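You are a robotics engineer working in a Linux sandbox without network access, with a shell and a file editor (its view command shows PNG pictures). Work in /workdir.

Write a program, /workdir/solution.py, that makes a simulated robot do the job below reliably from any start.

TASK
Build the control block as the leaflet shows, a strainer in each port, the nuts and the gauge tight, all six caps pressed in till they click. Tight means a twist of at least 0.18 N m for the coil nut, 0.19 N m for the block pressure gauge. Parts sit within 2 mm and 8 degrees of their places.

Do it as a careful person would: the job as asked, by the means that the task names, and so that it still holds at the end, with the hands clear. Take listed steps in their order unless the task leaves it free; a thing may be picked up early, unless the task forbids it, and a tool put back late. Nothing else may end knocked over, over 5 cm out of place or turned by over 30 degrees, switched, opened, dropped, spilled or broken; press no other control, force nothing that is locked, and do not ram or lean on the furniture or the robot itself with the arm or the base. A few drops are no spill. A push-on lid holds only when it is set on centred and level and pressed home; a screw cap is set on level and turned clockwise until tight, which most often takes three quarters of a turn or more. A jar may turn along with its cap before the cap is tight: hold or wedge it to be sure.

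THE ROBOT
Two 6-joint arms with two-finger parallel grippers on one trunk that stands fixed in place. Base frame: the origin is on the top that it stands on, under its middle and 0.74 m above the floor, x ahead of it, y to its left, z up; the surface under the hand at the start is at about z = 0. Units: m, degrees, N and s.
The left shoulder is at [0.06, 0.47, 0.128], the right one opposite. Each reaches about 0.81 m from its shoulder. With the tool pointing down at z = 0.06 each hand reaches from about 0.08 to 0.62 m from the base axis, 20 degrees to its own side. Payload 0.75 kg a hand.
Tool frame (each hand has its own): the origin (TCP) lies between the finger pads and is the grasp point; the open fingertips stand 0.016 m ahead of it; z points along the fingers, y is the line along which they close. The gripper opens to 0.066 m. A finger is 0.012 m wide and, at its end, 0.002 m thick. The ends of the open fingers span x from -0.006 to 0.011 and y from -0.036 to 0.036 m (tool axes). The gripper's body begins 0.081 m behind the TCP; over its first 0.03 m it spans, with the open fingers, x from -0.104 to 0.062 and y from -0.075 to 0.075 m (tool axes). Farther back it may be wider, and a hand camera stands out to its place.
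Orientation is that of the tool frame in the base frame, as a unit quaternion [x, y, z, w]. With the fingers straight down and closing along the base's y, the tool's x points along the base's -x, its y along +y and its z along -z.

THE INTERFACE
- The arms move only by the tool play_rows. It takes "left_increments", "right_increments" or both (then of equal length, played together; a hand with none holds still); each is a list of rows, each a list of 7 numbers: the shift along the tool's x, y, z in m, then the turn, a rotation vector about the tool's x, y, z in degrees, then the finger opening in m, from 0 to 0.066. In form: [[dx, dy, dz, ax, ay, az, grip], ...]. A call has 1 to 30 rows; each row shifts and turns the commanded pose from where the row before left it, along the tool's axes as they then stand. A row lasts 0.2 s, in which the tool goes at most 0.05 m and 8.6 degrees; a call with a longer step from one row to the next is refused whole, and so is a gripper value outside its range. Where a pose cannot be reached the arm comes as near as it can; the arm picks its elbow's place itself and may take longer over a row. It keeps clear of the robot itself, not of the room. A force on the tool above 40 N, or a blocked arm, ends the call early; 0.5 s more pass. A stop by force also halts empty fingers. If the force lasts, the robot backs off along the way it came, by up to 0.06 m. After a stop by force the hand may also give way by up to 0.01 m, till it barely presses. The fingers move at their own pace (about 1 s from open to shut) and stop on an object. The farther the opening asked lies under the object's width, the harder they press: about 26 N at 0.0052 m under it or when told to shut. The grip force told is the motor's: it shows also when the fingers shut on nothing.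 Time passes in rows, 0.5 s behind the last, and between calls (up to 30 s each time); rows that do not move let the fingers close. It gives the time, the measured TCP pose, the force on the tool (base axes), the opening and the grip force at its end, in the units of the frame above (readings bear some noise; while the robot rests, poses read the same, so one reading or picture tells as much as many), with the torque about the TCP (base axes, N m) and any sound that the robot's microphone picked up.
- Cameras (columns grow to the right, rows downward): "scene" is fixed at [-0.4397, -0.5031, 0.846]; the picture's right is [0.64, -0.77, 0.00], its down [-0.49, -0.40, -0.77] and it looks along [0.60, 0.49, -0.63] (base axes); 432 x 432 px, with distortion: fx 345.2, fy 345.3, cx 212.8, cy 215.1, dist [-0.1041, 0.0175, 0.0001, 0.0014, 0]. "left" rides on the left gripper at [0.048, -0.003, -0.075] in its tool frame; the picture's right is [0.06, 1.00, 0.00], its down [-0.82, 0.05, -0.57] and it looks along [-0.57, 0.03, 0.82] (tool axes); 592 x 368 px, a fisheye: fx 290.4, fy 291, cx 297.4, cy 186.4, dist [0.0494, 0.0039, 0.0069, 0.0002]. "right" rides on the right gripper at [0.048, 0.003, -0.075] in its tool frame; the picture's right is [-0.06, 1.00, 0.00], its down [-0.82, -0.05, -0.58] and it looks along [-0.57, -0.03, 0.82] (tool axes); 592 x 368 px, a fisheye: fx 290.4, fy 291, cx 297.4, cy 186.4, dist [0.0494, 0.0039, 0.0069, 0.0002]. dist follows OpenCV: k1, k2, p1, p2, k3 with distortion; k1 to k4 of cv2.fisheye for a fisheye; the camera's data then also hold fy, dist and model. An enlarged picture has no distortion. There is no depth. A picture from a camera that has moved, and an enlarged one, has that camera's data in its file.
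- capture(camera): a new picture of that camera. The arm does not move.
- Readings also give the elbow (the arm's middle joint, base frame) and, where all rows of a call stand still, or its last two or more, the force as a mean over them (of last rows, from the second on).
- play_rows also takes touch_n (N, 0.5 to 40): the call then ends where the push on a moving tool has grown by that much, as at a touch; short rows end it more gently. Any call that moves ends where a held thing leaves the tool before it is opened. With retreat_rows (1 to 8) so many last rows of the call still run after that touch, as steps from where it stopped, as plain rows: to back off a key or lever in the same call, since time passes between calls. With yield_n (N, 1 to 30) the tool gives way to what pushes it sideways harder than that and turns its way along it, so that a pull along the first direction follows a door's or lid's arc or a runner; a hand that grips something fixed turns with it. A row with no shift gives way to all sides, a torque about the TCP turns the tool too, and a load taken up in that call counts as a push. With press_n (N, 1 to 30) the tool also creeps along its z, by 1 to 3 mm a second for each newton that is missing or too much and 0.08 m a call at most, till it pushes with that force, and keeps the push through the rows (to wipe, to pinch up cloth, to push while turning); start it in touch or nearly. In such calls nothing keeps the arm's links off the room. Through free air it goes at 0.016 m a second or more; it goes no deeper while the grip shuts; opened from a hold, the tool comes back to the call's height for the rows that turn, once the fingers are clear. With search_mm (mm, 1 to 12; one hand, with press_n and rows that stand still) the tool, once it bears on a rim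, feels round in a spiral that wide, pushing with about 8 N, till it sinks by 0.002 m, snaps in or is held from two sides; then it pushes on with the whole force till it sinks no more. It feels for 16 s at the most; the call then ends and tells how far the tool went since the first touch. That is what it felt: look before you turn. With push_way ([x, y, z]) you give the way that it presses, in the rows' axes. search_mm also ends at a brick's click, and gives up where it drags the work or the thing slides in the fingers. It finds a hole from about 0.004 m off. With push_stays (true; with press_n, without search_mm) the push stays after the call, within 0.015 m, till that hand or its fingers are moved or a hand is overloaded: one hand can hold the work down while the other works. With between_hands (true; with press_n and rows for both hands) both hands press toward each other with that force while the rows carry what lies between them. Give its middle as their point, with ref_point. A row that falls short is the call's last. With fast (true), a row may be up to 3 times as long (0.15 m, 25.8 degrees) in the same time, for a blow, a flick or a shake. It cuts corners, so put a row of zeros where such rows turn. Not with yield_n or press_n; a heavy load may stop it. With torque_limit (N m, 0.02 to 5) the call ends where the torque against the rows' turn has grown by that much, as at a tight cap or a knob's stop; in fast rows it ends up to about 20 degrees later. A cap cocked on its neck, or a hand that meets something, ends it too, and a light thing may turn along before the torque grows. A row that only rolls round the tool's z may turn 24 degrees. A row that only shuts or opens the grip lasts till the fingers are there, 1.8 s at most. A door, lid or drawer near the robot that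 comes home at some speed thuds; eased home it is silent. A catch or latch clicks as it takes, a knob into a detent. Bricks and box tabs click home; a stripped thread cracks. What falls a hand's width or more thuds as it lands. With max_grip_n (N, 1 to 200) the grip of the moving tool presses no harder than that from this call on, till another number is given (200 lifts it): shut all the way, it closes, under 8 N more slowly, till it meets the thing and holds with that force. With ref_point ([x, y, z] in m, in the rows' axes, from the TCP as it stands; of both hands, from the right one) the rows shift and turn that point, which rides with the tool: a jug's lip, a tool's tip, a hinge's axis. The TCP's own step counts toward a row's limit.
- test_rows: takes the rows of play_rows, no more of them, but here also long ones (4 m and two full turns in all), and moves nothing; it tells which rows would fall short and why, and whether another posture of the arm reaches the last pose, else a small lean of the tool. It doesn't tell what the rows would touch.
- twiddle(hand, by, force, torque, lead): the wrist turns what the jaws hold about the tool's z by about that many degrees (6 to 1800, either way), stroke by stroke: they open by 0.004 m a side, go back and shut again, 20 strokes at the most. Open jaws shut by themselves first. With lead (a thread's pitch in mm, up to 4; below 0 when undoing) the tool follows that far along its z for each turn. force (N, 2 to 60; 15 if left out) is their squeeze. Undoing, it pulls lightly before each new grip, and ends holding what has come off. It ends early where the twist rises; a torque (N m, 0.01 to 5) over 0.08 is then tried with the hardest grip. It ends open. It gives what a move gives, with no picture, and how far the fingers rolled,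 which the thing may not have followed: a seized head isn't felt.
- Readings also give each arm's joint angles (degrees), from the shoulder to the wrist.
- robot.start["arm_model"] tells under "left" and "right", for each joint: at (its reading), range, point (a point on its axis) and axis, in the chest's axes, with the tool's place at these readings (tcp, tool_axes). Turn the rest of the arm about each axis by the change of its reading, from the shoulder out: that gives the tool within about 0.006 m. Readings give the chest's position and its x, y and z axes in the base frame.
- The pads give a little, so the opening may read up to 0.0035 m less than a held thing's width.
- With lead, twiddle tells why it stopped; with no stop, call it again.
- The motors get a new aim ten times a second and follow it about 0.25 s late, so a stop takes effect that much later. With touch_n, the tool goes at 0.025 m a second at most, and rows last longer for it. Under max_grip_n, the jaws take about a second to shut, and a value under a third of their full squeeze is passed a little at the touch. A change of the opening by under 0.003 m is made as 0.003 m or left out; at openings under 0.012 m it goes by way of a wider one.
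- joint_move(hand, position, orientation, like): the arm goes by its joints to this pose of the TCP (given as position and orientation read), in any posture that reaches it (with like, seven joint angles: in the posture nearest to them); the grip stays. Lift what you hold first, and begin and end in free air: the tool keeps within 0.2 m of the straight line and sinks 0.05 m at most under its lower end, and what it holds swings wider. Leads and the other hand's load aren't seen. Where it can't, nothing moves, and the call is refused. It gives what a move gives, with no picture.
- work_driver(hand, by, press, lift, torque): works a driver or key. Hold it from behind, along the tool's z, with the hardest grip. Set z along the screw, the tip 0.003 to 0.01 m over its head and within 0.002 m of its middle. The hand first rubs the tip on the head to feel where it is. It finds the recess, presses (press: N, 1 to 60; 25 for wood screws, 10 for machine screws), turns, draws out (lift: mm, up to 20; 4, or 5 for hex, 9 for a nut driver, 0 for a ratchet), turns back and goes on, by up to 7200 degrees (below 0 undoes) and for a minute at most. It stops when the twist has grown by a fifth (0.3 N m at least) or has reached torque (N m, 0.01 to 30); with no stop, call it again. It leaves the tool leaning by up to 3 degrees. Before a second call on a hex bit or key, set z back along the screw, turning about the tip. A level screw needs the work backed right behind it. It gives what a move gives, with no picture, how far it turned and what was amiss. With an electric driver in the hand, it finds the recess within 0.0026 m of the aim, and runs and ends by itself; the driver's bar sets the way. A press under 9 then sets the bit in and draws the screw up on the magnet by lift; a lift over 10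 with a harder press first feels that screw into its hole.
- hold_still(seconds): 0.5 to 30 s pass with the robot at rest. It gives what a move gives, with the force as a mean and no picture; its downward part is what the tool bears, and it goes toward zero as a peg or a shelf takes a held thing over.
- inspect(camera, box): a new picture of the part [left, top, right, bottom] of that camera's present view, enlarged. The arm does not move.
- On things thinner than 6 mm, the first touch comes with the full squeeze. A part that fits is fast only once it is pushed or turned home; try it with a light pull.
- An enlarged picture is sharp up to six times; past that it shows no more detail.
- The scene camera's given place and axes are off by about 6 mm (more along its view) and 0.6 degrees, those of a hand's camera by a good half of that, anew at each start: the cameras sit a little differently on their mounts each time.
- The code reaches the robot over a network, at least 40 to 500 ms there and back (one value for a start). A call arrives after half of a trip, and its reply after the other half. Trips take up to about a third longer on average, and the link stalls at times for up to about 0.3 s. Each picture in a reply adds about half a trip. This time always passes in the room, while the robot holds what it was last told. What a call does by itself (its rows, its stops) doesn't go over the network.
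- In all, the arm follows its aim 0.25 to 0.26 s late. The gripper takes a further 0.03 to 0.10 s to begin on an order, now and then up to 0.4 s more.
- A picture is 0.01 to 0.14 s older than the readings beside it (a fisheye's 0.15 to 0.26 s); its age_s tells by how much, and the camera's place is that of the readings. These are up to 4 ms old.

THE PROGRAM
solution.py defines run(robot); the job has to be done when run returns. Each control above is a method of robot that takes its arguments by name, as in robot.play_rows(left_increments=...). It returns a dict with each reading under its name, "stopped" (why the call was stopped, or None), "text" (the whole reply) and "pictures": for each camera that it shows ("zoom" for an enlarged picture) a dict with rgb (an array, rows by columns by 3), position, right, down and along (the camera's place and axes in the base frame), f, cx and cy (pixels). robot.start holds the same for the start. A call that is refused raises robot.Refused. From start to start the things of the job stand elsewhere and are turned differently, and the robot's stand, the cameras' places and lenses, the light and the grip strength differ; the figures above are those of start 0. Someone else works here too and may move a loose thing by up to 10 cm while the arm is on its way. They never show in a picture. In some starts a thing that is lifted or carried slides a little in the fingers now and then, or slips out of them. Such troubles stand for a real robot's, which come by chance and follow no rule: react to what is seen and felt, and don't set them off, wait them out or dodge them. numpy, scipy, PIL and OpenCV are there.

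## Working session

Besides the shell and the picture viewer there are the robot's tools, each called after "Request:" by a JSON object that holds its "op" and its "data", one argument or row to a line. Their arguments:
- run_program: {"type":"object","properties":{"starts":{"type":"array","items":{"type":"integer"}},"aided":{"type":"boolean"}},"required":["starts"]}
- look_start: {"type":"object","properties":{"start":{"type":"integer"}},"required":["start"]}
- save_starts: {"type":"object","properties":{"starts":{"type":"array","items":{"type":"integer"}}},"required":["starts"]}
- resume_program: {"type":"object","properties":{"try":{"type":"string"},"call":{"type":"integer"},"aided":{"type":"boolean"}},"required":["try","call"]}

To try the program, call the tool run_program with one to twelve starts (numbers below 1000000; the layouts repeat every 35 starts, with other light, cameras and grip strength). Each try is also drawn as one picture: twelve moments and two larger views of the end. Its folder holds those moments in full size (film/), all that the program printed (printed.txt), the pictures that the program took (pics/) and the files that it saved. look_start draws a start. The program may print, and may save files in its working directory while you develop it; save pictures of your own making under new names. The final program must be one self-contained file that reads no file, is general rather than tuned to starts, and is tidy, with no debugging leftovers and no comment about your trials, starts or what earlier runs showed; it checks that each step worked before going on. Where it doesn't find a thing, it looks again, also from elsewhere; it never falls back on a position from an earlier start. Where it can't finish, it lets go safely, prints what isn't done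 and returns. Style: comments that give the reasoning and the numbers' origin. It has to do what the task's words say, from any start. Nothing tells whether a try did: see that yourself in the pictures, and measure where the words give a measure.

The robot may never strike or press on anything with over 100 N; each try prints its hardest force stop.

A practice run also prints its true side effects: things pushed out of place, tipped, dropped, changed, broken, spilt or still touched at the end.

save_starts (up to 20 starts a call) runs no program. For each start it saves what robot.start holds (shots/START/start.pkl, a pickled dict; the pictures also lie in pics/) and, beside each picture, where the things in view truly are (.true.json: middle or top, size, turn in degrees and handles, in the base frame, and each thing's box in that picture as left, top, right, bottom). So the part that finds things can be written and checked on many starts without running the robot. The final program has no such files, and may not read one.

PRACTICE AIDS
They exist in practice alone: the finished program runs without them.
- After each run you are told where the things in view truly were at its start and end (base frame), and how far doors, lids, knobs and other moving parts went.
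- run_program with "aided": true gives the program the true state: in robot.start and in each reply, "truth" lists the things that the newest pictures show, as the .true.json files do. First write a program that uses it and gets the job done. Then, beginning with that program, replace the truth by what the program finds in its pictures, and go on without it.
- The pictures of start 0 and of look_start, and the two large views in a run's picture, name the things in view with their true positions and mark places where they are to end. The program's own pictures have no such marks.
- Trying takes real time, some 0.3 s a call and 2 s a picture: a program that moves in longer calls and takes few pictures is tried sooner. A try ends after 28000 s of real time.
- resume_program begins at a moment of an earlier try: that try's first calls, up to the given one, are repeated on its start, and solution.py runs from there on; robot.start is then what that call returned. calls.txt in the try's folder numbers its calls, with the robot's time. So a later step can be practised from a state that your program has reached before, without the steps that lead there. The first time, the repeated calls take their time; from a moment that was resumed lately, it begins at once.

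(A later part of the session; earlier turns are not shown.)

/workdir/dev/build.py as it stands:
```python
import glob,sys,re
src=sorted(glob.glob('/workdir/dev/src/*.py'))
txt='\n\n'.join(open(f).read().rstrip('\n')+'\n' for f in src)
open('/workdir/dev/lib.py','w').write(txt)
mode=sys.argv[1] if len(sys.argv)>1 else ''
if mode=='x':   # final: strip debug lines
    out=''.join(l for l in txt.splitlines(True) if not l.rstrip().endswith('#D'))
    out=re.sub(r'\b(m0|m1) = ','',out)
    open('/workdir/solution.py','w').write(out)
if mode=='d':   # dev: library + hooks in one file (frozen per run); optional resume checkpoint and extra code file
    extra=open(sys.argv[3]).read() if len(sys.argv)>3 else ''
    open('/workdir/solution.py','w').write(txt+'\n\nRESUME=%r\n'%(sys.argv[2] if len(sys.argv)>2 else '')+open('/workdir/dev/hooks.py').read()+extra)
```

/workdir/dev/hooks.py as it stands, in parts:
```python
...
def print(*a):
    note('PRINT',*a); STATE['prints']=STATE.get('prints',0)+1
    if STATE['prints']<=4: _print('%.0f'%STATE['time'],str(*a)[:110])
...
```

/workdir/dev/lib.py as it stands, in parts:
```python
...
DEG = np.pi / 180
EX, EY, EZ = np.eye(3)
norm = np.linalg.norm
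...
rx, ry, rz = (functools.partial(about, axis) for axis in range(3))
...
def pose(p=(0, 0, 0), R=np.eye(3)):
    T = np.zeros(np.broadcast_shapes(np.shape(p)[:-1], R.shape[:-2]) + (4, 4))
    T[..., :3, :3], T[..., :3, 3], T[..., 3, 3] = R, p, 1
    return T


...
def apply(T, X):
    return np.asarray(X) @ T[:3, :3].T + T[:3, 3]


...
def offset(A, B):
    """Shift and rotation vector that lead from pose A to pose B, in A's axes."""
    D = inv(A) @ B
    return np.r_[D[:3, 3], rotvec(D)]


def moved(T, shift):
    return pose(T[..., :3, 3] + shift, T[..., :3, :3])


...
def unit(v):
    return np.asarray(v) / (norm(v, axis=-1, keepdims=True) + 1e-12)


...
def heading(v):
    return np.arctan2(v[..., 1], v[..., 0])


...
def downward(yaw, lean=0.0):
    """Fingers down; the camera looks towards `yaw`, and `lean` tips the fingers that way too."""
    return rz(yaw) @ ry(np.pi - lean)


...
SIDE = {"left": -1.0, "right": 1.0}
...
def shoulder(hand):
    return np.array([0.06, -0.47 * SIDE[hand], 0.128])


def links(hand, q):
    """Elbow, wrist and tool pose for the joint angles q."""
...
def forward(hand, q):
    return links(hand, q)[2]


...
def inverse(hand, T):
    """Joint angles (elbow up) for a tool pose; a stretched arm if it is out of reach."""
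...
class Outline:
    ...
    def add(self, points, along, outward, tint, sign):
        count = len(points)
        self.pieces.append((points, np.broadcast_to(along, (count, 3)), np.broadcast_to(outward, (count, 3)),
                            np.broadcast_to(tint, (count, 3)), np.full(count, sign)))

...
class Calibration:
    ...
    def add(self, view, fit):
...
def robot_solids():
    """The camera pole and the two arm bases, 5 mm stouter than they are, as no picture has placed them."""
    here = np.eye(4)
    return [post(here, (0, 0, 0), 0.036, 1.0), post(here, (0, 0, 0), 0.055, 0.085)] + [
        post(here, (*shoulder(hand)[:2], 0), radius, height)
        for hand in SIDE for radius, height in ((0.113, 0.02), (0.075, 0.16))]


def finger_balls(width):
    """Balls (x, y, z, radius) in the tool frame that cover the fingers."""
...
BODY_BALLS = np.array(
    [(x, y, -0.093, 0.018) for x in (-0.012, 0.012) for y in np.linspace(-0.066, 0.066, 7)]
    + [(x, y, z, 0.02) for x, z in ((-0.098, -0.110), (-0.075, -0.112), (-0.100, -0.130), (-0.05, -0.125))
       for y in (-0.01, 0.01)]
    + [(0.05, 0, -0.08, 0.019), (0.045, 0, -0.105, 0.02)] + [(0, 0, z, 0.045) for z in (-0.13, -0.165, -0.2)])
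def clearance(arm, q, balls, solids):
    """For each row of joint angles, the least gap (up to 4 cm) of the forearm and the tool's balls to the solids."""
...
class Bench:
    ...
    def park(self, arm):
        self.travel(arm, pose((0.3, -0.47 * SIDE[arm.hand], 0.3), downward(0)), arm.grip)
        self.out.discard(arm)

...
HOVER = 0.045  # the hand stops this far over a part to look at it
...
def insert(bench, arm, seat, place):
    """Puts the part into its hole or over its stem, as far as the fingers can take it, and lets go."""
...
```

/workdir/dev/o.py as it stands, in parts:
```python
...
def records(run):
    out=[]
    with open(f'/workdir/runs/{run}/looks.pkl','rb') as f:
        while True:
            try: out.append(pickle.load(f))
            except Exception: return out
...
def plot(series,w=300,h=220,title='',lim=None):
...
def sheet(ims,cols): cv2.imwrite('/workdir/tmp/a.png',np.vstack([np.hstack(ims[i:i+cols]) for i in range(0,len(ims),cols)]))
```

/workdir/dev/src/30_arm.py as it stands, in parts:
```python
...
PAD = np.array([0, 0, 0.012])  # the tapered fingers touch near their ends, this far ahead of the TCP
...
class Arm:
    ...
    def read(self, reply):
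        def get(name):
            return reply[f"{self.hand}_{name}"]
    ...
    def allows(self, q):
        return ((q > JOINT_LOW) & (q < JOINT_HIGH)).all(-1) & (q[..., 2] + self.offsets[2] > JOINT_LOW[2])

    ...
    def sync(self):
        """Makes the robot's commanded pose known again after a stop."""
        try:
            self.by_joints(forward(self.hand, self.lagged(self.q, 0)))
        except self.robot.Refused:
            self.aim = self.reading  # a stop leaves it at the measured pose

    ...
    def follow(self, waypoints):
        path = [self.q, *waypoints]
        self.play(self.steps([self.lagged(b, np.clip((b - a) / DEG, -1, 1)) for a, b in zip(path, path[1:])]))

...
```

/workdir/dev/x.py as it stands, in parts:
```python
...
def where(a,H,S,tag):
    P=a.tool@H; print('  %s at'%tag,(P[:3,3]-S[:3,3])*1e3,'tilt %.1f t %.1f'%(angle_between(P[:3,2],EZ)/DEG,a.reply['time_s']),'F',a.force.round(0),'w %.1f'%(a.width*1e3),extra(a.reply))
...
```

```bash
cd /workdir && cat dev/o.py | head -70; cat dev/t14.py | head -60
```

```text
# offline helpers
import sys; sys.path.insert(0,'/workdir/dev')
from lib import *; import lib, pickle, time, json, glob
np.set_printoptions(precision=2,suppress=True,linewidth=200)
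class Stub:
    base=np.eye(4); tool_at=Arm.tool_at
def records(run):
    out=[]
    with open(f'/workdir/runs/{run}/looks.pkl','rb') as f:
        while True:
            try: out.append(pickle.load(f))
            except Exception: return out
def view_of(r,cal=None):
    a=Stub(); a.__dict__.update({k:r[k] for k in ('hand','q','reading','width','offsets','mount','mount_doubt','base') if k in r})
    if cal: a.offsets,a.mount,a.base=(*cal['arms'][a.hand],np.eye(4))[:3]; a.mount_doubt=.0015
    pic=dict(r['pic'],rgb=cv2.imdecode(r['jpg'],1)); v=View(pic,a); v.raw=pic['rgb']; v.rec=r; return v
def load(run):
    cal=pickle.load(open(f'/workdir/runs/{run}/cal.pkl','rb')); return cal,[view_of(r,cal) for r in records(run)]
def mosaic(ims,cols=4,size=370,name='/workdir/tmp/a.png',labels=None):
    out=[]
    for i,im in enumerate(ims):
        im=cv2.resize(np.ascontiguousarray(im[...,::-1]).astype(np.uint8),(size,size),interpolation=cv2.INTER_AREA if im.shape[0]>size else cv2.INTER_CUBIC); cv2.putText(im,str(labels[i] if labels else i),(5,18),0,.55,(255,0,255),2); out.append(im)
    while len(out)%cols: out.append(out[0]*0)
    cv2.imwrite(name,np.vstack([np.hstack(out[i:i+cols]) for i in range(0,len(out),cols)]))
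def draw(im,uv,c=(255,0,255),k=1):
    for u in np.atleast_2d(uv):
        if np.abs(u).max()<5000: cv2.circle(im,tuple(int(round(x*16)) for x in ((u+.5)*k-.5)),16,c,-1,cv2.LINE_AA,4)
def rect(v,O,u,w,half,size=400,step=5,grid=True):
    t=(np.arange(size)+.5-size/2)/size*2*half*MM; P=np.array(O)+t[None,:,None]*u-t[:,None,None]*w
    Y=apply(inv(v.camera),P.reshape(-1,3)); Y[:,2]=np.maximum(Y[:,2],1e-3); uv=v.pixels(Y).reshape(size,size,2).astype(np.float32)
    im=cv2.remap(v.raw,uv,None,cv2.INTER_CUBIC); g=im.copy()
    for k in range(-int(half/step),int(half/step)+1):
        p=int(round(size/2+k*step*size/2/half-.5)); c=(255,0,255) if k==0 else (255,255,255) if k%2==0 else (0,0,0)
        cv2.line(g,(p,0),(p,size),c,1); cv2.line(g,(0,p),(size,p),c,1)
    return cv2.addWeighted(im,.7,g,.3,0) if grid else im
def overlay(v,outline,T,pad=1.25,size=400,crop=True):
    X,uv,n,ch,sg=visible_outline(v,outline,T)
    if len(uv)==0 or not crop: c=np.array([296,296.]); h=296
    else: c=(uv.min(0)+uv.max(0))/2; h=(uv.max(0)-uv.min(0)).max()/2*pad
    k=size/2/h; M=np.array([[k,0,size/2-k*c[0]],[0,k,size/2-k*c[1]]]); im=cv2.warpAffine(v.raw,M,(size,size),flags=cv2.INTER_CUBIC)
    im=(255*(im/255.)**.8).astype(np.uint8)
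    for u in uv: draw(im,M@np.r_[u,1])
    return im
NAMES={'coil spacer':SPACER,'valve coil':COIL,'port strainer':STRAINER,'coil nut':NUT,'terminal cap':TERMINAL_CAP,'block port cap':PORT_CAP}
def truth_of(V):
    T={}
    for v in V:
        for t in v.rec['truth'] or []: T[t['name'],tuple(t['centre'])]=t
    return list(T.values())
def _shape(n): return [s for s in SHAPES if s.name==n][0]
import copyreg
for c in (Turned,Coil): copyreg.pickle(c,lambda s:(_shape,(s.name,)))
def plot(series,w=300,h=220,title='',lim=None):
    im=np.full((h,w,3),255,np.uint8); A=np.concatenate([np.c_[x,y] for x,y,*_ in series]); lo,hi=(A.min(0),A.max(0)) if lim is None else map(np.array,lim)
    P=lambda x,y:np.c_[8+(np.array(x)-lo[0])/(hi[0]-lo[0]+1e-9)*(w-16),h-8-(np.array(y)-lo[1])/(hi[1]-lo[1]+1e-9)*(h-30)].astype(np.int32)
    cv2.polylines(im,[P([lo[0],hi[0]],[0,0]),P([0,0],[lo[1],hi[1]])],False,(200,200,200),1)
    for x,y,c,line in series:
        p=P(x,y)
        if line: cv2.polylines(im,[p],False,c,1)
        for u in p: cv2.circle(im,tuple(map(int,u)),2,c,-1)
    cv2.putText(im,'%s x%.1f..%.1f y%.2f..%.2f'%(title,lo[0],hi[0],lo[1],hi[1]),(2,12),0,.4,(0,0,0),1); return im
def sheet(ims,cols): cv2.imwrite('/workdir/tmp/a.png',np.vstack([np.hstack(ims[i:i+cols]) for i in range(0,len(ims),cols)]))
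# offline: run the planner through a whole job on the saved benches
from o import *
def seats_of(b):
    B=b.block; out=[]
    def S(shape,pts,home,mouth,handed=0): out.append([Seat(shape,B@pose((*p[:2],home*MM)),(mouth-home)*MM,handed*MM) for i,p in enumerate(pts)])
    S(STRAINER,PORTS,25,56,18); S(PORT_CAP,PORTS,48,56); S(GAUGE,[GAUGE_HOLE],46,56,6); S(SPACER,STEMS,65,127); S(COIL,STEMS,74,127); S(NUT,STEMS,118,127,5)
    S(TERMINAL_CAP,[s+COIL.SOCKET for s in STEMS],94,102)
    return out
def simulate(b,verbose=True):
    log=[]
    for seats in seats_of(b):
        shape=seats[0].shape
        while (todo:=[s for s in seats if not s.done]):
            parts=[p for p in b.loose if p.shape is shape]; P=Planner(b,shape)
            try: seat,arm,part,grip,w=P.choose_pick(parts,todo)
            except Setback as e:
                log.append('FAIL %s %s'%(shape.name,[p.middle.round(3)[:2] for p in parts]))
                for s in todo: s.done=True; b.fitted.append(Part(shape,s.home))
                b.loose=[p for p in b.loose if p.shape is not shape]; continue
            tool=part.T@grip; tool=moved(tool,EZ*headroom(tool,w)); e=effort(arm,tool[None],w,b.solids(part),(0,.015,HOVER))[0]
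            b.loose.remove(part); arm.load=Part(shape,inv(tool)@part.T,part.rest); arm.width=w-1.4*MM
            T,rest=P.choose_release(arm,seat); t2=T@inv(arm.load.T)
            lean=lambda t:np.arccos(min(1,-t[2,2]))/DEG
            if rest is None:
                e2=P.at_seat(seat,inv(arm.load.T)[None],np.array([w]))[0][b.arms.index(arm),0]
                seat.done=True; b.fitted.append(Part(shape,T)); log.append('%s%s%s %.0f°%.0f/%.0f'%(shape.name[0:2],seats.index(seat),arm.hand[0].upper(),lean(t2),e,e2))
            else: b.loose.append(Part(shape,T,rest,1)); log.append('%s~%s%d %.0f°%.0f w%.0f'%(shape.name[0:2],arm.hand[0].upper(),rest,lean(tool),e,w*1e3))
            arm.load=None
            if len(log)>60: return log
    return log
if __name__=='__main__':
  for s in map(int,sys.argv[1:]):
    b=pickle.load(open(f'/workdir/tmp/bench{s}.pkl','rb')); b.loose=[p for p in b.loose if p.weight>.3]; t0=time.time(); log=simulate(b)
    print(s,'%.0fs'%(time.time()-t0),len(log),' | '.join(log))
```

```bash
cd /workdir && cat > tmp/a1.py <<'E'
import sys; sys.path.insert(0,'dev')
from o import *
def recs(run):
    out=[]
    with open(f'runs/{run}/rec.pkl','rb') as f:
        while True:
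            try: out.append(pickle.load(f))
            except Exception: return out
# looks just before refusals
for s in (3,5,6,8):
    R=records(f'023_start{s}'); L=open(f'runs/023_start{s}/log.txt').read().split('\n')
    seen=set()
    for l in L:
        if 'REFUSED' in l or 'would meet' in l or 'blocked' in l:
            t=float(l.split()[0]); r=[r for r in R if r['time']<t][-1]
            if r['time'] in seen: continue
            seen.add(r['time'])
            q=r['q']; e,w,T=links(r['hand'],q); sh=shoulder(r['hand'])
            T=moved(T,-EZ*HOVER); q2=inverse(r['hand'],T); e,w,T=links(r['hand'],q2)
            B=apply(T,BODY_BALLS[:,:3]); d=norm((B-sh)[:,:2],axis=1)-BODY_BALLS[:,3]; i=d.argmin()
            u=unit(e-sh); Y=B-sh; du=norm(Y-np.clip(Y@u,0,.3)[:,None]*u,axis=1)-BODY_BALLS[:,3]
            print(s,int(t),r['by'],'q',(q2/DEG).round(0),'r%.0f z%.0f'%(norm((T[:3,3]-sh)[:2])*1e3,T[2,3]*1e3),'wr%.0f'%(norm((w-sh)[:2])*1e3),'ball',i,'d%.0f z%.0f'%(d[i]*1e3,B[i,2]*1e3),'up%.0f'%(du.min()*1e3))
# the closest successful hops
out=[]
for s in range(10):
    for r in recs(f'023_start{s}'):
        _,h,target,way,aim,q,free,load=r; e,w,T=links(h,aim); sh=shoulder(h)
        B=apply(T,BODY_BALLS[:,:3]); d=norm((B-sh)[:,:2],axis=1)-BODY_BALLS[:,3]; i=d.argmin()
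        out.append((d[i],s,h,(aim/DEG).round(0),i,B[i,2],norm((w-sh)[:2]),T[2,3]))
out.sort(key=lambda x:x[0]); last=set()
for o in out:
    k=(o[1],round(o[3][0]/3))
    if k in last: continue
    last.add(k); print('ok d%.0f'%(o[0]*1e3),*o[1:5],'z%.0f wr%.0f tz%.0f'%(o[5]*1e3,o[6]*1e3,o[7]*1e3))
    if len(last)>12: break
E
python3 tmp/a1.py
```

```text
3 250 pick q [ 93. -20. 154.  -4.  54. -15.] r142 z24 wr168 ball 22 d88 z111 up90
3 1603 pick q [ 65.  -4. 160. -70.  47. 147.] r219 z14 wr160 ball 7 d103 z73 up110
3 1724 pick q [ 64.  -4. 161. -71.  47. 147.] r219 z14 wr157 ball 7 d103 z72 up108
3 1756 pick q [ 60. -13. 158. -61.  46. -51.] r224 z36 wr163 ball 6 d111 z99 up114
3 1777 pick q [ 59. -11. 159. -64.  44. -47.] r221 z24 wr160 ball 6 d108 z88 up114
3 1798 pick q [ 63.  -9. 161. -70.  48. -39.] r221 z27 wr153 ball 6 d104 z85 up107
3 1845 pick q [ 69. -13. 164. -70.  54. 144.] r211 z43 wr137 ball 7 d90 z93 up94
3 1885 pick q [ 58. -20. 161. -60.  45. -56.] r215 z43 wr143 ball 26 d98 z197 up103
3 1912 pick q [ 64.  -8. 158. -62.  53. 129.] r215 z31 wr167 ball 7 d105 z99 up108
5 413 pick q [ 99. -29. 159.   8.  42. -48.] r163 z28 wr136 ball 26 d91 z226 up92
6 246 pick q [ 31. -21. 154.   4.  54.  18.] r146 z27 wr168 ball 22 d92 z112 up93
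6 266 pick q [ 40. -23. 153.  -3.  57. -17.] r145 z38 wr167 ball 22 d90 z124 up90
8 390 pick q [  7. -25. 156.  -4.  48. -44.] r155 z26 wr153 ball 13 d85 z117 up86
8 416 pick q [  8. -28. 155.  -4.  53. -32.] r151 z40 wr151 ball 13 d94 z131 up94
8 456 pick q [  8. -25. 156.  -3.  48. -23.] r155 z26 wr153 ball 22 d93 z107 up95
8 475 pick q [  8. -27. 155.  -3.  52. -43.] r152 z38 wr152 ball 13 d84 z129 up84
8 509 pick q [  8. -28. 155.  -4.  53. -22.] r152 z41 wr151 ball 22 d90 z122 up90
8 527 pick q [  7. -27. 155.  -3.  52. -33.] r153 z38 wr152 ball 13 d94 z129 up94
8 563 pick q [  9. -29. 154.  -3.  54.  38.] r155 z47 wr151 ball 22 d96 z124 up96
ok d84 3 right [ 91. -23. 153.  -2.  59.  -8.] 22 z127 wr168 tz40
ok d86 8 right [  7. -29. 154.  -3.  55. -43.] 13 z140 wr152 tz49
ok d87 3 right [ 93. -21. 154.  -4.  56. -15.] 22 z116 wr167 tz29
ok d88 8 right [  8. -28. 155.  -3.  53. -13.] 22 z122 wr152 tz42
ok d91 6 right [ 41. -24. 152.  -3.  58. -17.] 22 z127 wr168 tz41
ok d91 1 right [ 10. -23. 157.  -2.  44.  -9.] 22 z99 wr155 tz20
ok d92 6 right [ 30. -24. 152.   4.  58.  17.] 22 z127 wr168 tz41
ok d93 2 right [ 69. -20. 153.  -3.  55. -19.] 22 z114 wr173 tz28
ok d93 5 right [  97.  -18.  152.    9.   52. -131.] 6 z121 wr181 tz27
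ok d93 6 left [-61. -19. 152.  -5.  57.  -8.] 22 z119 wr179 tz31
ok d94 0 left [-81. -16. 153.   2.  52.   9.] 22 z103 wr178 tz17
ok d96 3 right [ 63. -16. 162. -66.  49. -46.] 26 z185 wr141 tz42
ok d99 3 right [ 58. -17. 162. -63.  44. -53.] 26 z187 wr144 tz33
```

```bash
cd /workdir && cat > tmp/x1.py <<'E'
def experiment(job):
    b=job.bench; rng=np.random.default_rng(1); out=[]
    for arm in b.arms: arm.sync()
    for arm in b.arms: b.out.add(arm)
    for arm in b.arms: b.park(arm)
    for arm in b.arms[::-1]:
        for kind in ('base','pole'):
            n=0
            while n<(700 if arm.hand=='right' else 150):
                a=rng.uniform(-40,130)*DEG*SIDE[arm.hand] if kind=='base' else rng.uniform(-150,60)*DEG*SIDE[arm.hand]
                c=shoulder(arm.hand)*(1,1,0) if kind=='base' else np.zeros(3)
                p=c+rz(a)[:,0]*(rng.uniform(.12,.26) if kind=='base' else rng.uniform(.06,.2))+EZ*rng.uniform(.012,.07)
                T=pose(p,downward(rng.uniform(-np.pi,np.pi),rng.uniform(0,50)*DEG)@rz(rng.uniform(-np.pi,np.pi)))
                q=inverse(arm.hand,T)
                if not arm.allows(q) or clearance(arm,q[None],np.r_[finger_balls(.03),BODY_BALLS],robot_solids())[0]<-0.005: continue
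                n+=1
                up=forward(arm.hand,q); up=moved(up,EZ*.0)
                st=offset(arm.aim,T)
                try: r=arm.robot._r.test_rows(**{f'{arm.hand}_increments':[[*map(float,st[:3]),*map(float,st[3:]/DEG),0.03]]})['text']
                except arm.robot.Refused as e: r='REF '+str(e)
                out.append((arm.hand,kind,q,r))
            pickle.dump(out,open('probe.pkl','wb'))
E
python3 dev/build.py d "" tmp/x1.py
```

```text
(no output)
```

Request:
{"op": "run_program", "data": {
  "starts": [3]
}}

```text
start 3: the program ran to its end; ended at 390 s after 1704 calls; force stops 0; side effects: none; picture: runs/024_start3/film.png
truly, at the start (base frame, m): coil spacer middle [0.425, 0.348, 0.005], turned 159.0 degrees; valve coil middle [0.311, 0.299, 0.022], turned 111.0 degrees; port strainer middle [0.474, -0.332, 0.011], turned 5.0 degrees; coil spacer middle [0.161, 0.11, 0.005], turned 71.0 degrees; valve coil middle [0.48, 0.443, 0.022], turned 73.0 degrees; port strainer middle [0.07, -0.336, 0.011], turned -84.0 degrees; coil spacer middle [0.332, 0.388, 0.005], turned 145.0 degrees; valve coil middle [0.332, 0.554, 0.022], turned 137.0 degrees; port strainer middle [0.403, 0.114, 0.011], turned 44.0 degrees; coil nut middle [0.399, 0.164, 0.007], turned 38.0 degrees; terminal cap middle [0.279, -0.388, 0.01], turned -23.0 degrees; block port cap middle [0.435, 0.009, 0.012], turned -101.0 degrees; coil nut middle [0.234, 0.126, 0.007], turned -120.0 degrees; terminal cap middle [0.08, 0.142, 0.01], turned 111.0 degrees; block port cap middle [0.175, -0.027, 0.012], turned 56.0 degrees; coil nut middle [0.141, 0.256, 0.007], turned -126.0 degrees
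truly, at the end (base frame, m): coil spacer middle [0.425, 0.348, 0.005], turned 159.0 degrees; valve coil middle [0.311, 0.299, 0.022], turned 111.0 degrees; coil spacer middle [0.161, 0.11, 0.005], turned 71.0 degrees; valve coil middle [0.48, 0.443, 0.022], turned 73.0 degrees; port strainer middle [0.07, -0.336, 0.011], turned -84.0 degrees; coil spacer middle [0.332, 0.388, 0.005], turned 145.0 degrees; valve coil middle [0.332, 0.554, 0.022], turned 137.0 degrees; port strainer middle [0.403, 0.114, 0.011], turned 44.0 degrees; coil nut middle [0.399, 0.164, 0.007], turned 38.0 degrees; terminal cap middle [0.279, -0.388, 0.01], turned -23.0 degrees; block port cap middle [0.435, 0.009, 0.012], turned -101.0 degrees; coil nut middle [0.234, 0.126, 0.007], turned -120.0 degrees; terminal cap middle [0.08, 0.142, 0.01], turned 111.0 degrees; block port cap middle [0.175, -0.027, 0.012], turned 56.0 degrees; coil nut middle [0.141, 0.256, 0.007], turned -126.0 degrees; terminal cap middle [0.117, -0.17, 0.01], turned 114.0 degrees
done [] setbacks 0 sim 5 real 349 cpu 5
```

```bash
cd /workdir && cat > tmp/a2.py <<'E'
import sys; sys.path.insert(0,'dev')
from o import *; import collections,re
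P=pickle.load(open('runs/024_start3/probe.pkl','rb'))
C=collections.Counter((h,k,re.sub(r'[\d.]+','#',r)[:230]) for h,k,q,r in P)
for k,n in sorted(C.items()): print(n,k)
E
python3 tmp/a2.py | cut -c1-300 | head -40
```

```text
92 ('left', 'base', 'every row is in reach')
17 ('left', 'base', 'left hand would fall short: row # (row #: joint # at its end (# is at the shoulder); short by # m and # degrees; another posture of the arm reaches the last pose)')
1 ('left', 'base', 'left hand would fall short: row # (row #: joint # at its end (# is at the shoulder); short by # m and # degrees; no clear posture reaches the last pose from here)')
1 ('left', 'base', 'left hand would fall short: row # (row #: joint # at its end (# is at the shoulder); short by # m and # degrees; no clear posture reaches the last pose from here; it does with the tool turned by [#, #, -#] degrees about the base a')
3 ('left', 'base', 'left hand would fall short: row # (row #: joint # at its end (# is at the shoulder); short by # m and # degrees; no clear posture reaches the last pose from here; it does with the tool turned by [#, -#, #] degrees about the base a')
1 ('left', 'base', 'left hand would fall short: row # (row #: joint # at its end (# is at the shoulder); short by # m and # degrees; no clear posture reaches the last pose from here; it does with the tool turned by [-#, #, #] degrees about the base a')
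1 ('left', 'base', 'left hand would fall short: row # (row #: joint # at its end (# is at the shoulder); short by # m and # degrees; no clear posture reaches the last pose from here; it does with the tool turned by [-#, -#, -#] degrees about the base')
5 ('left', 'base', "left hand would fall short: row # (row #: the arm would meet the robot's body; short by # m and # degrees; another posture of the arm reaches the last pose)")
12 ('left', 'base', "left hand would fall short: row # (row #: the arm would meet the robot's body; short by # m and # degrees; no clear posture reaches the last pose from here)")
2 ('left', 'base', "left hand would fall short: row # (row #: the arm would meet the robot's body; short by # m and # degrees; no clear posture reaches the last pose from here; it does with the tool turned by [#, #, #] degrees about the base axes)")
7 ('left', 'base', "left hand would fall short: row # (row #: the arm would meet the robot's body; short by # m and # degrees; no clear posture reaches the last pose from here; it does with the tool turned by [#, #, -#] degrees about the base axes)")
3 ('left', 'base', "left hand would fall short: row # (row #: the arm would meet the robot's body; short by # m and # degrees; no clear posture reaches the last pose from here; it does with the tool turned by [#, -#, #] degrees about the base axes)")
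1 ('left', 'base', "left hand would fall short: row # (row #: the arm would meet the robot's body; short by # m and # degrees; no clear posture reaches the last pose from here; it does with the tool turned by [-#, #, #] degrees about the base axes)")
4 ('left', 'base', "left hand would fall short: row # (row #: the arm would meet the robot's body; short by # m and # degrees; no clear posture reaches the last pose from here; it does with the tool turned by [-#, #, -#] degrees about the base axes)")
106 ('left', 'pole', 'every row is in reach')
38 ('left', 'pole', 'left hand would fall short: row # (row #: joint # at its end (# is at the shoulder); short by # m and # degrees; another posture of the arm reaches the last pose)')
1 ('left', 'pole', 'left hand would fall short: row # (row #: joint # at its end (# is at the shoulder); short by # m and # degrees; no clear posture reaches the last pose from here; it does with the tool turned by [#, -#, #] degrees about the base a')
1 ('left', 'pole', 'left hand would fall short: row # (row #: joint # at its end (# is at the shoulder); short by # m and # degrees; no clear posture reaches the last pose from here; it does with the tool turned by [-#, #, #] degrees about the base a')
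2 ('left', 'pole', "left hand would fall short: row # (row #: the arm would meet the robot's body; short by # m and # degrees; another posture of the arm reaches the last pose)")
2 ('left', 'pole', "left hand would fall short: row # (row #: the arm would meet the robot's body; short by # m and # degrees; no clear posture reaches the last pose from here; it does with the tool turned by [-#, -#, -#] degrees about the base axes)")
455 ('right', 'base', 'every row is in reach')
87 ('right', 'base', 'right hand would fall short: row # (row #: joint # at its end (# is at the shoulder); short by # m and # degrees; another posture of the arm reaches the last pose)')
1 ('right', 'base', 'right hand would fall short: row # (row #: joint # at its end (# is at the shoulder); short by # m and # degrees; no clear posture reaches the last pose from here; it does with the tool turned by [#, #, #] degrees about the base a')
1 ('right', 'base', 'right hand would fall short: row # (row #: joint # at its end (# is at the shoulder); short by # m and # degrees; no clear posture reaches the last pose from here; it does with the tool turned by [-#, -#, #] degrees about the base')
3 ('right', 'base', 'right hand would fall short: row # (row #: joint # at its end (# is at the shoulder); short by # m and # degrees; no clear posture reaches the last pose from here; it does with the tool turned by [-#, -#, -#] degrees about the bas')
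1 ('right', 'base', "right hand would fall short: row # (row #: the arm can't take that pose from this posture; short by # m and # degrees; another posture of the arm reaches the last pose)")
37 ('right', 'base', "right hand would fall short: row # (row #: the arm would meet the robot's body; short by # m and # degrees; another posture of the arm reaches the last pose)")
28 ('right', 'base', "right hand would fall short: row # (row #: the arm would meet the robot's body; short by # m and # degrees; no clear posture reaches the last pose from here)")
11 ('right', 'base', "right hand would fall short: row # (row #: the arm would meet the robot's body; short by # m and # degrees; no clear posture reaches the last pose from here; it does with the tool turned by [#, #, #] degrees about the base axes)")
3 ('right', 'base', "right hand would fall short: row # (row #: the arm would meet the robot's body; short by # m and # degrees; no clear posture reaches the last pose from here; it does with the tool turned by [#, #, -#] degrees about the base axes)")
1 ('right', 'base', "right hand would fall short: row # (row #: the arm would meet the robot's body; short by # m and # degrees; no clear posture reaches the last pose from here; it does with the tool turned by [#, -#, #] degrees about the base axes)")
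2 ('right', 'base', "right hand would fall short: row # (row #: the arm would meet the robot's body; short by # m and # degrees; no clear posture reaches the last pose from here; it does with the tool turned by [#, -#, -#] degrees about the base axes)")
28 ('right', 'base', "right hand would fall short: row # (row #: the arm would meet the robot's body; short by # m and # degrees; no clear posture reaches the last pose from here; it does with the tool turned by [-#, #, #] degrees about the base axes)")
19 ('right', 'base', "right hand would fall short: row # (row #: the arm would meet the robot's body; short by # m and # degrees; no clear posture reaches the last pose from here; it does with the tool turned by [-#, #, -#] degrees about the base axes)")
11 ('right', 'base', "right hand would fall short: row # (row #: the arm would meet the robot's body; short by # m and # degrees; no clear posture reaches the last pose from here; it does with the tool turned by [-#, -#, #] degrees about the base axes)")
12 ('right', 'base', "right hand would fall short: row # (row #: the arm would meet the robot's body; short by # m and # degrees; no clear posture reaches the last pose from here; it does with the tool turned by [-#, -#, -#] degrees about the base axes")
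524 ('right', 'pole', 'every row is in reach')
150 ('right', 'pole', 'right hand would fall short: row # (row #: joint # at its end (# is at the shoulder); short by # m and # degrees; another posture of the arm reaches the last pose)')
2 ('right', 'pole', 'right hand would fall short: row # (row #: joint # at its end (# is at the shoulder); short by # m and # degrees; no clear posture reaches the last pose from here; it does with the tool turned by [#, -#, #] degrees about the base ')
12 ('right', 'pole', "right hand would fall short: row # (row #: the arm would meet the robot's body; short by # m and # degrees; another posture of the arm reaches the last pose)")
```

```bash
cd /workdir && cat > tmp/a2.py <<'E'
import sys; sys.path.insert(0,'dev')
from o import *; import collections,re
P=pickle.load(open('runs/024_start3/probe.pkl','rb'))
ims=[]
for kind in ('base','pole'):
    D=[(h,q,1 if r.startswith('every') else 0 if 'body' in r and 'no clear' in r else 2 if 'body' in r else 3) for h,k,q,r in P if k==kind]
    lab=np.array([d[2] for d in D]); 
    balls=np.r_[finger_balls(.03),BODY_BALLS]
    X=np.array([apply(forward(h,q),balls[:,:3])-(shoulder(h)*(1,1,0) if kind=='base' else 0) for h,q,_ in D])
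    r=norm(X[...,:2],axis=2)-balls[:,3]
    i=r.argmin(1); z=X[np.arange(len(X)),i,2]; d=r.min(1)
    ims.append(plot([(d[lab==l]*1e3,z[lab==l]*1e3,c,False) for l,c in ((1,(0,160,0)),(2,(255,0,0)),(0,(0,0,255)))],500,400,kind))
    print(kind,np.bincount(lab),'bad d pct',np.percentile(d[lab==0],[50,90,97,100])*1e3,'lab2',np.percentile(d[lab==2],[50,90,97,100])*1e3,'good',np.percentile(d[lab==1],[0,3,10,50])*1e3)
sheet(ims,2)
E
python3 tmp/a2.py
```

```text
base [144 547  42 117] bad d pct [ 85.59 110.39 116.44 123.59] lab2 [120.51 144.14 171.4  185.75] good [ 54.35  81.41 101.57 144.39]
pole [ 14 630  14 192] bad d pct [41.05 58.99 61.5  61.97] lab2 [48.73 64.34 66.19 67.3 ] good [31.19 35.49 44.79 79.08]
```

View /workdir/tmp/a.png

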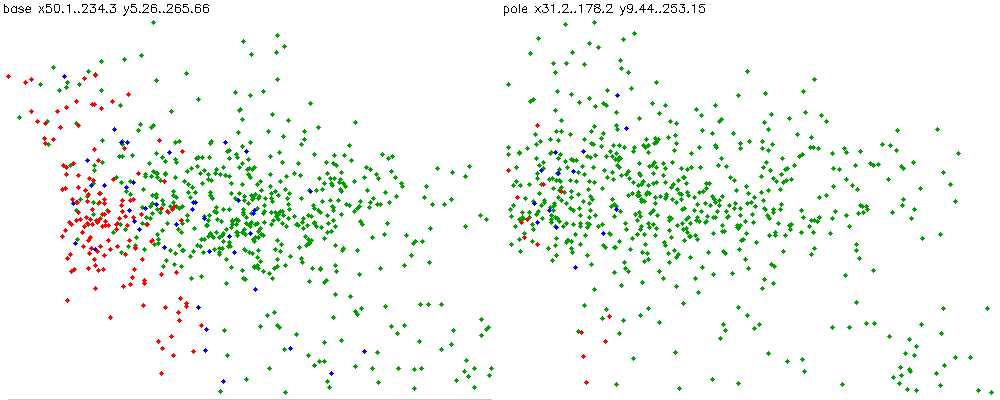

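```bash
cd /workdir && cat > tmp/a3.py <<'E'
import sys; sys.path.insert(0,'dev')
from o import *
from scipy.optimize import differential_evolution as de
P=pickle.load(open('runs/024_start3/probe.pkl','rb'))
D=[(h,q,r.startswith('every')) for h,k,q,r in P if k=='base' and (r.startswith('every') or 'body' in r and 'no clear' in r)]
good=np.array([d[2] for d in D]); T=np.array([moved(forward(h,q),-shoulder(h)*(1,1,0)) for h,q,_ in D]); Q=np.array([d[1] for d in D])
def report(name,g):
    th=g[~good].max(); th2=np.percentile(g[~good],97)
    print(name,'max bad %.0f: loses %d/%d; 97%% %.0f loses %d'%(th*1e3,(g[good]<th).sum(),good.sum(),th2*1e3,(g[good]<th2).sum()))
def gap(balls,top,frame=None):
    X=np.einsum('nij,kj->nki',T[:,:3,:3],balls[:,:3])+T[:,None,:3,3]
    return (np.hypot(norm(X[...,:2],axis=2),np.maximum(X[...,2]-top,0))-balls[:,3]).min(1)
allb=np.r_[finger_balls(.03),BODY_BALLS]
for top in (.05,.08,.1,.13,.16,.3): report('all %.2f'%top,gap(allb,top)); report('body %.2f'%top,gap(BODY_BALLS,top))
def mk(x): return np.array([(0,0,x[0],x[1]),(0,x[2],x[3],x[4]),(0,-x[2],x[3],x[4]),(x[5],0,x[6],x[7]),(0,0,x[8],x[9])])
def f(x):
    g=gap(mk(x),x[10])-.07; return np.logaddexp(0,np.where(good,-g,g)/.002).sum()
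r=de(f,[(-.2,-.05),(0,.09),(0,.1),(-.15,0),(0,.09),(-.12,.12),(-.2,0),(0,.09),(-.06,.02),(0,.09),(0,.25)],seed=0,maxiter=150,tol=1e-3)
print(r.fun,(r.x*1e3).round()); report('fit',gap(mk(r.x),r.x[10]))
E
python3 tmp/a3.py
```

```text
all 0.05 max bad 129: loses 67/547; 97% 125 loses 50
body 0.05 max bad 182: loses 377/547; 97% 162 loses 252
all 0.08 max bad 124: loses 98/547; 97% 122 loses 91
body 0.08 max bad 164: loses 329/547; 97% 148 loses 232
all 0.10 max bad 124: loses 118/547; 97% 118 loses 94
body 0.10 max bad 154: loses 295/547; 97% 141 loses 207
all 0.13 max bad 124: loses 135/547; 97% 117 loses 116
body 0.13 max bad 142: loses 236/547; 97% 134 loses 187
all 0.16 max bad 124: loses 141/547; 97% 117 loses 120
body 0.16 max bad 135: loses 198/547; 97% 131 loses 176
all 0.30 max bad 124: loses 143/547; 97% 116 loses 117
body 0.30 max bad 135: loses 199/547; 97% 130 loses 177
87.02460695642814 [-104.   90.   34.  -72.   90.  -92. -134.   71.   20.   66.   47.]
fit max bad 79: loses 42/547; 97% 75 loses 24
```

```bash
cd /workdir && cat > tmp/a4.py <<'E'
import sys; sys.path.insert(0,'dev')
from o import *
out=[]
for s in range(20):
    seen={}
    for f in glob.glob(f'shots/{s}/**/*.true.json',recursive=True):
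        d=json.load(open(f)); d=d if isinstance(d,list) else d.get('things',d)
        for t in d:
            c=t.get('centre') or t.get('middle') or t.get('top'); seen[t['name'],tuple(c)]=np.array(c)
    for (n,_),c in seen.items(): out.append((min(norm((c-shoulder(h))[:2]) for h in SIDE),norm(c[:2]),s,n,c))
for o in sorted(out,key=lambda o:o[0])[:12]: print('%.0f'%(o[0]*1e3),o[2],o[3],o[4]*1e3)
for o in sorted(out,key=lambda o:o[1])[:8]: print('pole %.0f'%(o[1]*1e3),o[2],o[3],o[4]*1e3)
E
python3 tmp/a4.py; ls tmp/*.pkl | tr '\n' ' '; for s in 0 1 5; do grep -B8 -A6 "no free way" runs/023_start$s/log.txt | cut -c1-150; echo; done
```

```text
129 10 port strainer [ 106. -350.   11.]
133 10 port strainer [  -2. -352.   11.]
134 3 port strainer [  70. -336.   11.]
142 0 coil spacer [ 91. 331.   5.]
144 6 coil spacer [119. 339.   5.]
147 13 coil spacer [ 51. 323.   5.]
151 4 terminal cap [ 210. -455.   10.]
154 11 port strainer [ 121. -329.   11.]
155 8 block port cap [ 214. -454.   12.]
158 13 valve coil [137. 332.  22.]
161 19 valve coil [220. 449.  22.]
166 10 coil nut [154. 333.   7.]
pole 77 15 terminal cap [75. 16. 10.]
pole 91 19 coil nut [74. 53.  7.]
pole 94 0 block port cap [79. 51. 12.]
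pole 95 2 coil spacer [81. 49.  5.]
pole 97 5 port strainer [ 85. -46.  11.]
pole 98 6 coil spacer [90. 40.  5.]
pole 100 17 terminal cap [100.  -5.  10.]
pole 103 14 port strainer [ 34. -97.  11.]
tmp/ba0.pkl tmp/ba1.pkl tmp/bench0.pkl tmp/bench1.pkl tmp/bench10.pkl tmp/bench11.pkl tmp/bench14.pkl tmp/bench15.pkl tmp/bench16.pkl tmp/bench18.pkl tmp/bench3.pkl tmp/bench4.pkl tmp/bench5.pkl tmp/bench8.pkl tmp/cal_2.pkl tmp/k1.pkl tmp/lm1.pkl tmp/lm11.pkl tmp/lm3.pkl tmp/lm8.pkl  854 down [0.1 0.0 -1.5] -1.5
 858 seat#84 85/0.80 [-0.1 0.3 -1.3 0.0 0.0 0.0]
     ck22 t=858.1 calls=432

 858 FINISH spacer
     ck23 t=858.1 calls=432

 858 PICK coil 0 left [428.1 320.7] rest0 lean0
 858 PRINT coil: no free way for the arm
     ck24 t=861.8 calls=433

 862 PICK coil 1 left [424.1 120.6] rest0 lean0
 873 confirm#85 201/0.88 [0.2 0.1 -0.6 0.0 -0.0 -0.3] new
 880 grasp [-0.6 0.3 -1.0] 1 [0.1 0.1 -0.2] 1 w39.6/40.0
 883 exam#86 112/0.74 [0.6 -0.8 -0.8 0.3 0.3 0.2] n0

 660 down [0.6 0.1 -1.0] -1.0
 664 seat#76 92/0.81 [0.2 0.3 -0.6 -0.0 0.0 0.0]
     ck18 t=663.7 calls=362

 664 FINISH spacer
     ck19 t=663.7 calls=362

 664 PICK spacer 2 right [93.6 165.5] rest0 lean20
 664 PRINT spacer: no free way for the arm
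     ck20 t=666.7 calls=363

 667 PICK spacer 2 right [93.6 165.5] rest0 lean20
 678 confirm#77 116/0.99 [-0.6 0.6 -0.2 0.0 -0.0 0.0] new
 685 grasp [-1.1 -0.2 0.2] 2 [-0.0 0.1 0.1] 1 w26.8/28.0
 688 exam#78 98/0.97 [0.9 -0.5 -0.3 0.1 -0.7 0.1] n0

 665 down [-0.1 0.5 -1.0] -1.0
 669 seat#76 93/0.85 [-0.4 0.8 -1.2 0.0 0.0 0.0]
     ck18 t=669.4 calls=376

 669 FINISH spacer
     ck19 t=669.4 calls=376

 669 PICK spacer 0 left [336.7 470.0] rest0 lean0
 669 PRINT spacer: no free way for the arm
     ck20 t=672.7 calls=377

 673 PICK spacer 0 left [336.7 470.0] rest0 lean0
 678 confirm#77 126/0.91 [0.0 0.1 -0.5 0.0 0.0 0.0] new
 684 grasp [0.5 -0.3 0.3] 1 [0.7 0.2 0.0] 1 w26.6/28.0
 686 exam#78 78/0.84 [-0.1 1.3 -1.7 0.2 -0.2 -0.0] n0
```

```bash
cd /workdir && cat > tmp/x1.py <<'E'
def experiment(job):
    b=job.bench; rng=np.random.default_rng(2); out=[]
    for arm in b.arms: arm.sync()
    for arm in b.arms: b.park(arm)
    arm=b.arms[1]
    for a0 in (0,45,90,120):
        c=shoulder(arm.hand)*(1,1,0)
        q0=inverse(arm.hand,pose(c+rz(a0*DEG)[:,0]*.2+EZ*.15,downward(a0*DEG))); arm.follow([q0])
        n=0
        while n<400:
            a=(a0+rng.uniform(-20,20))*DEG; w=rng.choice([.02,.035,.045])
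            p=c+rz(a)[:,0]*rng.uniform(.118,.165)+EZ*rng.uniform(.003,.03)
            R=downward(a+np.pi+rng.uniform(-100,100)*DEG,rng.uniform(0,48)*DEG)@rz(rng.uniform(-np.pi,np.pi))
            T=pose(p-R@PAD,R); q=inverse(arm.hand,T)
            if not arm.allows(q) or abs(q[5])>150*DEG: continue
            n+=1; st=offset(arm.aim,T)
            try: r=arm.robot._r.test_rows(**{f'{arm.hand}_increments':[[*map(float,st[:3]),*map(float,st[3:]/DEG),float(w)]]})['text']
            except arm.robot.Refused as e: r='REF '+str(e)
            out.append((arm.hand,w,q,r))
        pickle.dump(out,open('probe.pkl','wb'))
E
python3 dev/build.py d "" tmp/x1.py
```

```text
(no output)
```

Request:
{"op": "run_program", "data": {
  "starts": [10]
}}

```text
start 10: the program ran to its end; ended at 114 s after 1608 calls; force stops 0; side effects: none; picture: runs/025_start10/film.png
truly, at the start (base frame, m): coil spacer middle [0.084, 0.25, 0.005], turned -91.0 degrees; valve coil middle [0.351, 0.229, 0.022], turned 166.0 degrees; port strainer middle [0.261, -0.388, 0.011], turned -123.0 degrees; coil spacer middle [0.143, 0.021, 0.005], turned 158.0 degrees; valve coil middle [0.44, 0.395, 0.022], turned -85.0 degrees; port strainer middle [-0.002, -0.352, 0.011], turned 57.0 degrees; coil spacer middle [0.401, 0.119, 0.005], turned -120.0 degrees; valve coil middle [0.225, 0.054, 0.022], turned 153.0 degrees; port strainer middle [0.106, -0.35, 0.011], turned 62.0 degrees; coil nut middle [0.38, 0.308, 0.007], turned 42.0 degrees; terminal cap middle [0.541, -0.332, 0.01], turned -169.0 degrees; block port cap middle [0.358, -0.203, 0.012], turned -99.0 degrees; coil nut middle [0.402, 0.051, 0.007], turned 2.0 degrees; terminal cap middle [0.24, -0.058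, 0.01], turned -30.0 degrees; block port cap middle [0.241, -0.112, 0.012], turned 53.0 degrees; coil nut middle [0.154, 0.333, 0.007], turned -29.0 degrees
truly, at the end (base frame, m): coil spacer middle [0.084, 0.25, 0.005], turned -91.0 degrees; valve coil middle [0.351, 0.229, 0.022], turned 166.0 degrees; coil spacer middle [0.143, 0.021, 0.005], turned 158.0 degrees; valve coil middle [0.44, 0.395, 0.022], turned -85.0 degrees; port strainer middle [-0.002, -0.352, 0.011], turned 57.0 degrees; coil spacer middle [0.401, 0.119, 0.005], turned -120.0 degrees; valve coil middle [0.225, 0.054, 0.022], turned 153.0 degrees; port strainer middle [0.106, -0.35, 0.011], turned 62.0 degrees; coil nut middle [0.38, 0.308, 0.007], turned 42.0 degrees; terminal cap middle [0.541, -0.332, 0.01], turned -169.0 degrees; block port cap middle [0.358, -0.203, 0.012], turned -99.0 degrees; coil nut middle [0.402, 0.051, 0.007], turned 2.0 degrees; terminal cap middle [0.24, -0.058, 0.01], turned -30.0 degrees; block port cap middle [0.241, -0.112, 0.012], turned 53.0 degrees; coil nut middle [0.154, 0.333, 0.007], turned -29.0 degrees; terminal cap middle [0.132, -0.042, 0.01], turned -139.0 degrees
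done [] setbacks 0 sim 90 real 203 cpu 2
```

```bash
cd /workdir && cat > tmp/a3.py <<'E'
import sys; sys.path.insert(0,'dev')
from o import *
from scipy.optimize import differential_evolution as de
P=pickle.load(open('runs/025_start10/probe.pkl','rb'))
D=[(h,q,r.startswith('every'),w) for h,w,q,r in P if (r.startswith('every') or 'body' in r)]
print(len(P),len(D))
good=np.array([d[2] for d in D]); T=np.array([moved(forward(h,q),-shoulder(h)*(1,1,0)) for h,q,_,_ in D]); W=np.array([d[3] for d in D])
p=T[:,:3,3]+T[:,:3,:3]@PAD; r=norm(p[:,:2],axis=1); a=heading(p)/DEG; inward=-(T[:,:2,2]*unit(p[:,:2])).sum(1); lean=np.arcsin(inward)/DEG
rad=np.abs((T[:,:2,1]*unit(p[:,:2])).sum(1))
P2=lambda x,y,t,m=True:plot([(x[m&(good==g)],y[m&(good==g)],c,False) for g,c in ((True,(0,160,0)),(False,(0,0,255)))],400,300,t)
sheet([P2(r*1e3,lean,'r/lean'),P2(r*1e3,a,'r/dir',lean>15),P2(r*1e3,p[:,2]*1e3,'r/z',lean>15),P2(r*1e3,rad,'r/radial y',lean>15),P2(r*1e3,W*1e3+np.random.rand(len(W))*8,'r/w',lean>15),P2(p[:,0]*1e3,p[:,1]*1e3,'xy',lean>15)],3)
E
python3 tmp/a3.py
```

```text
1600 1597
```

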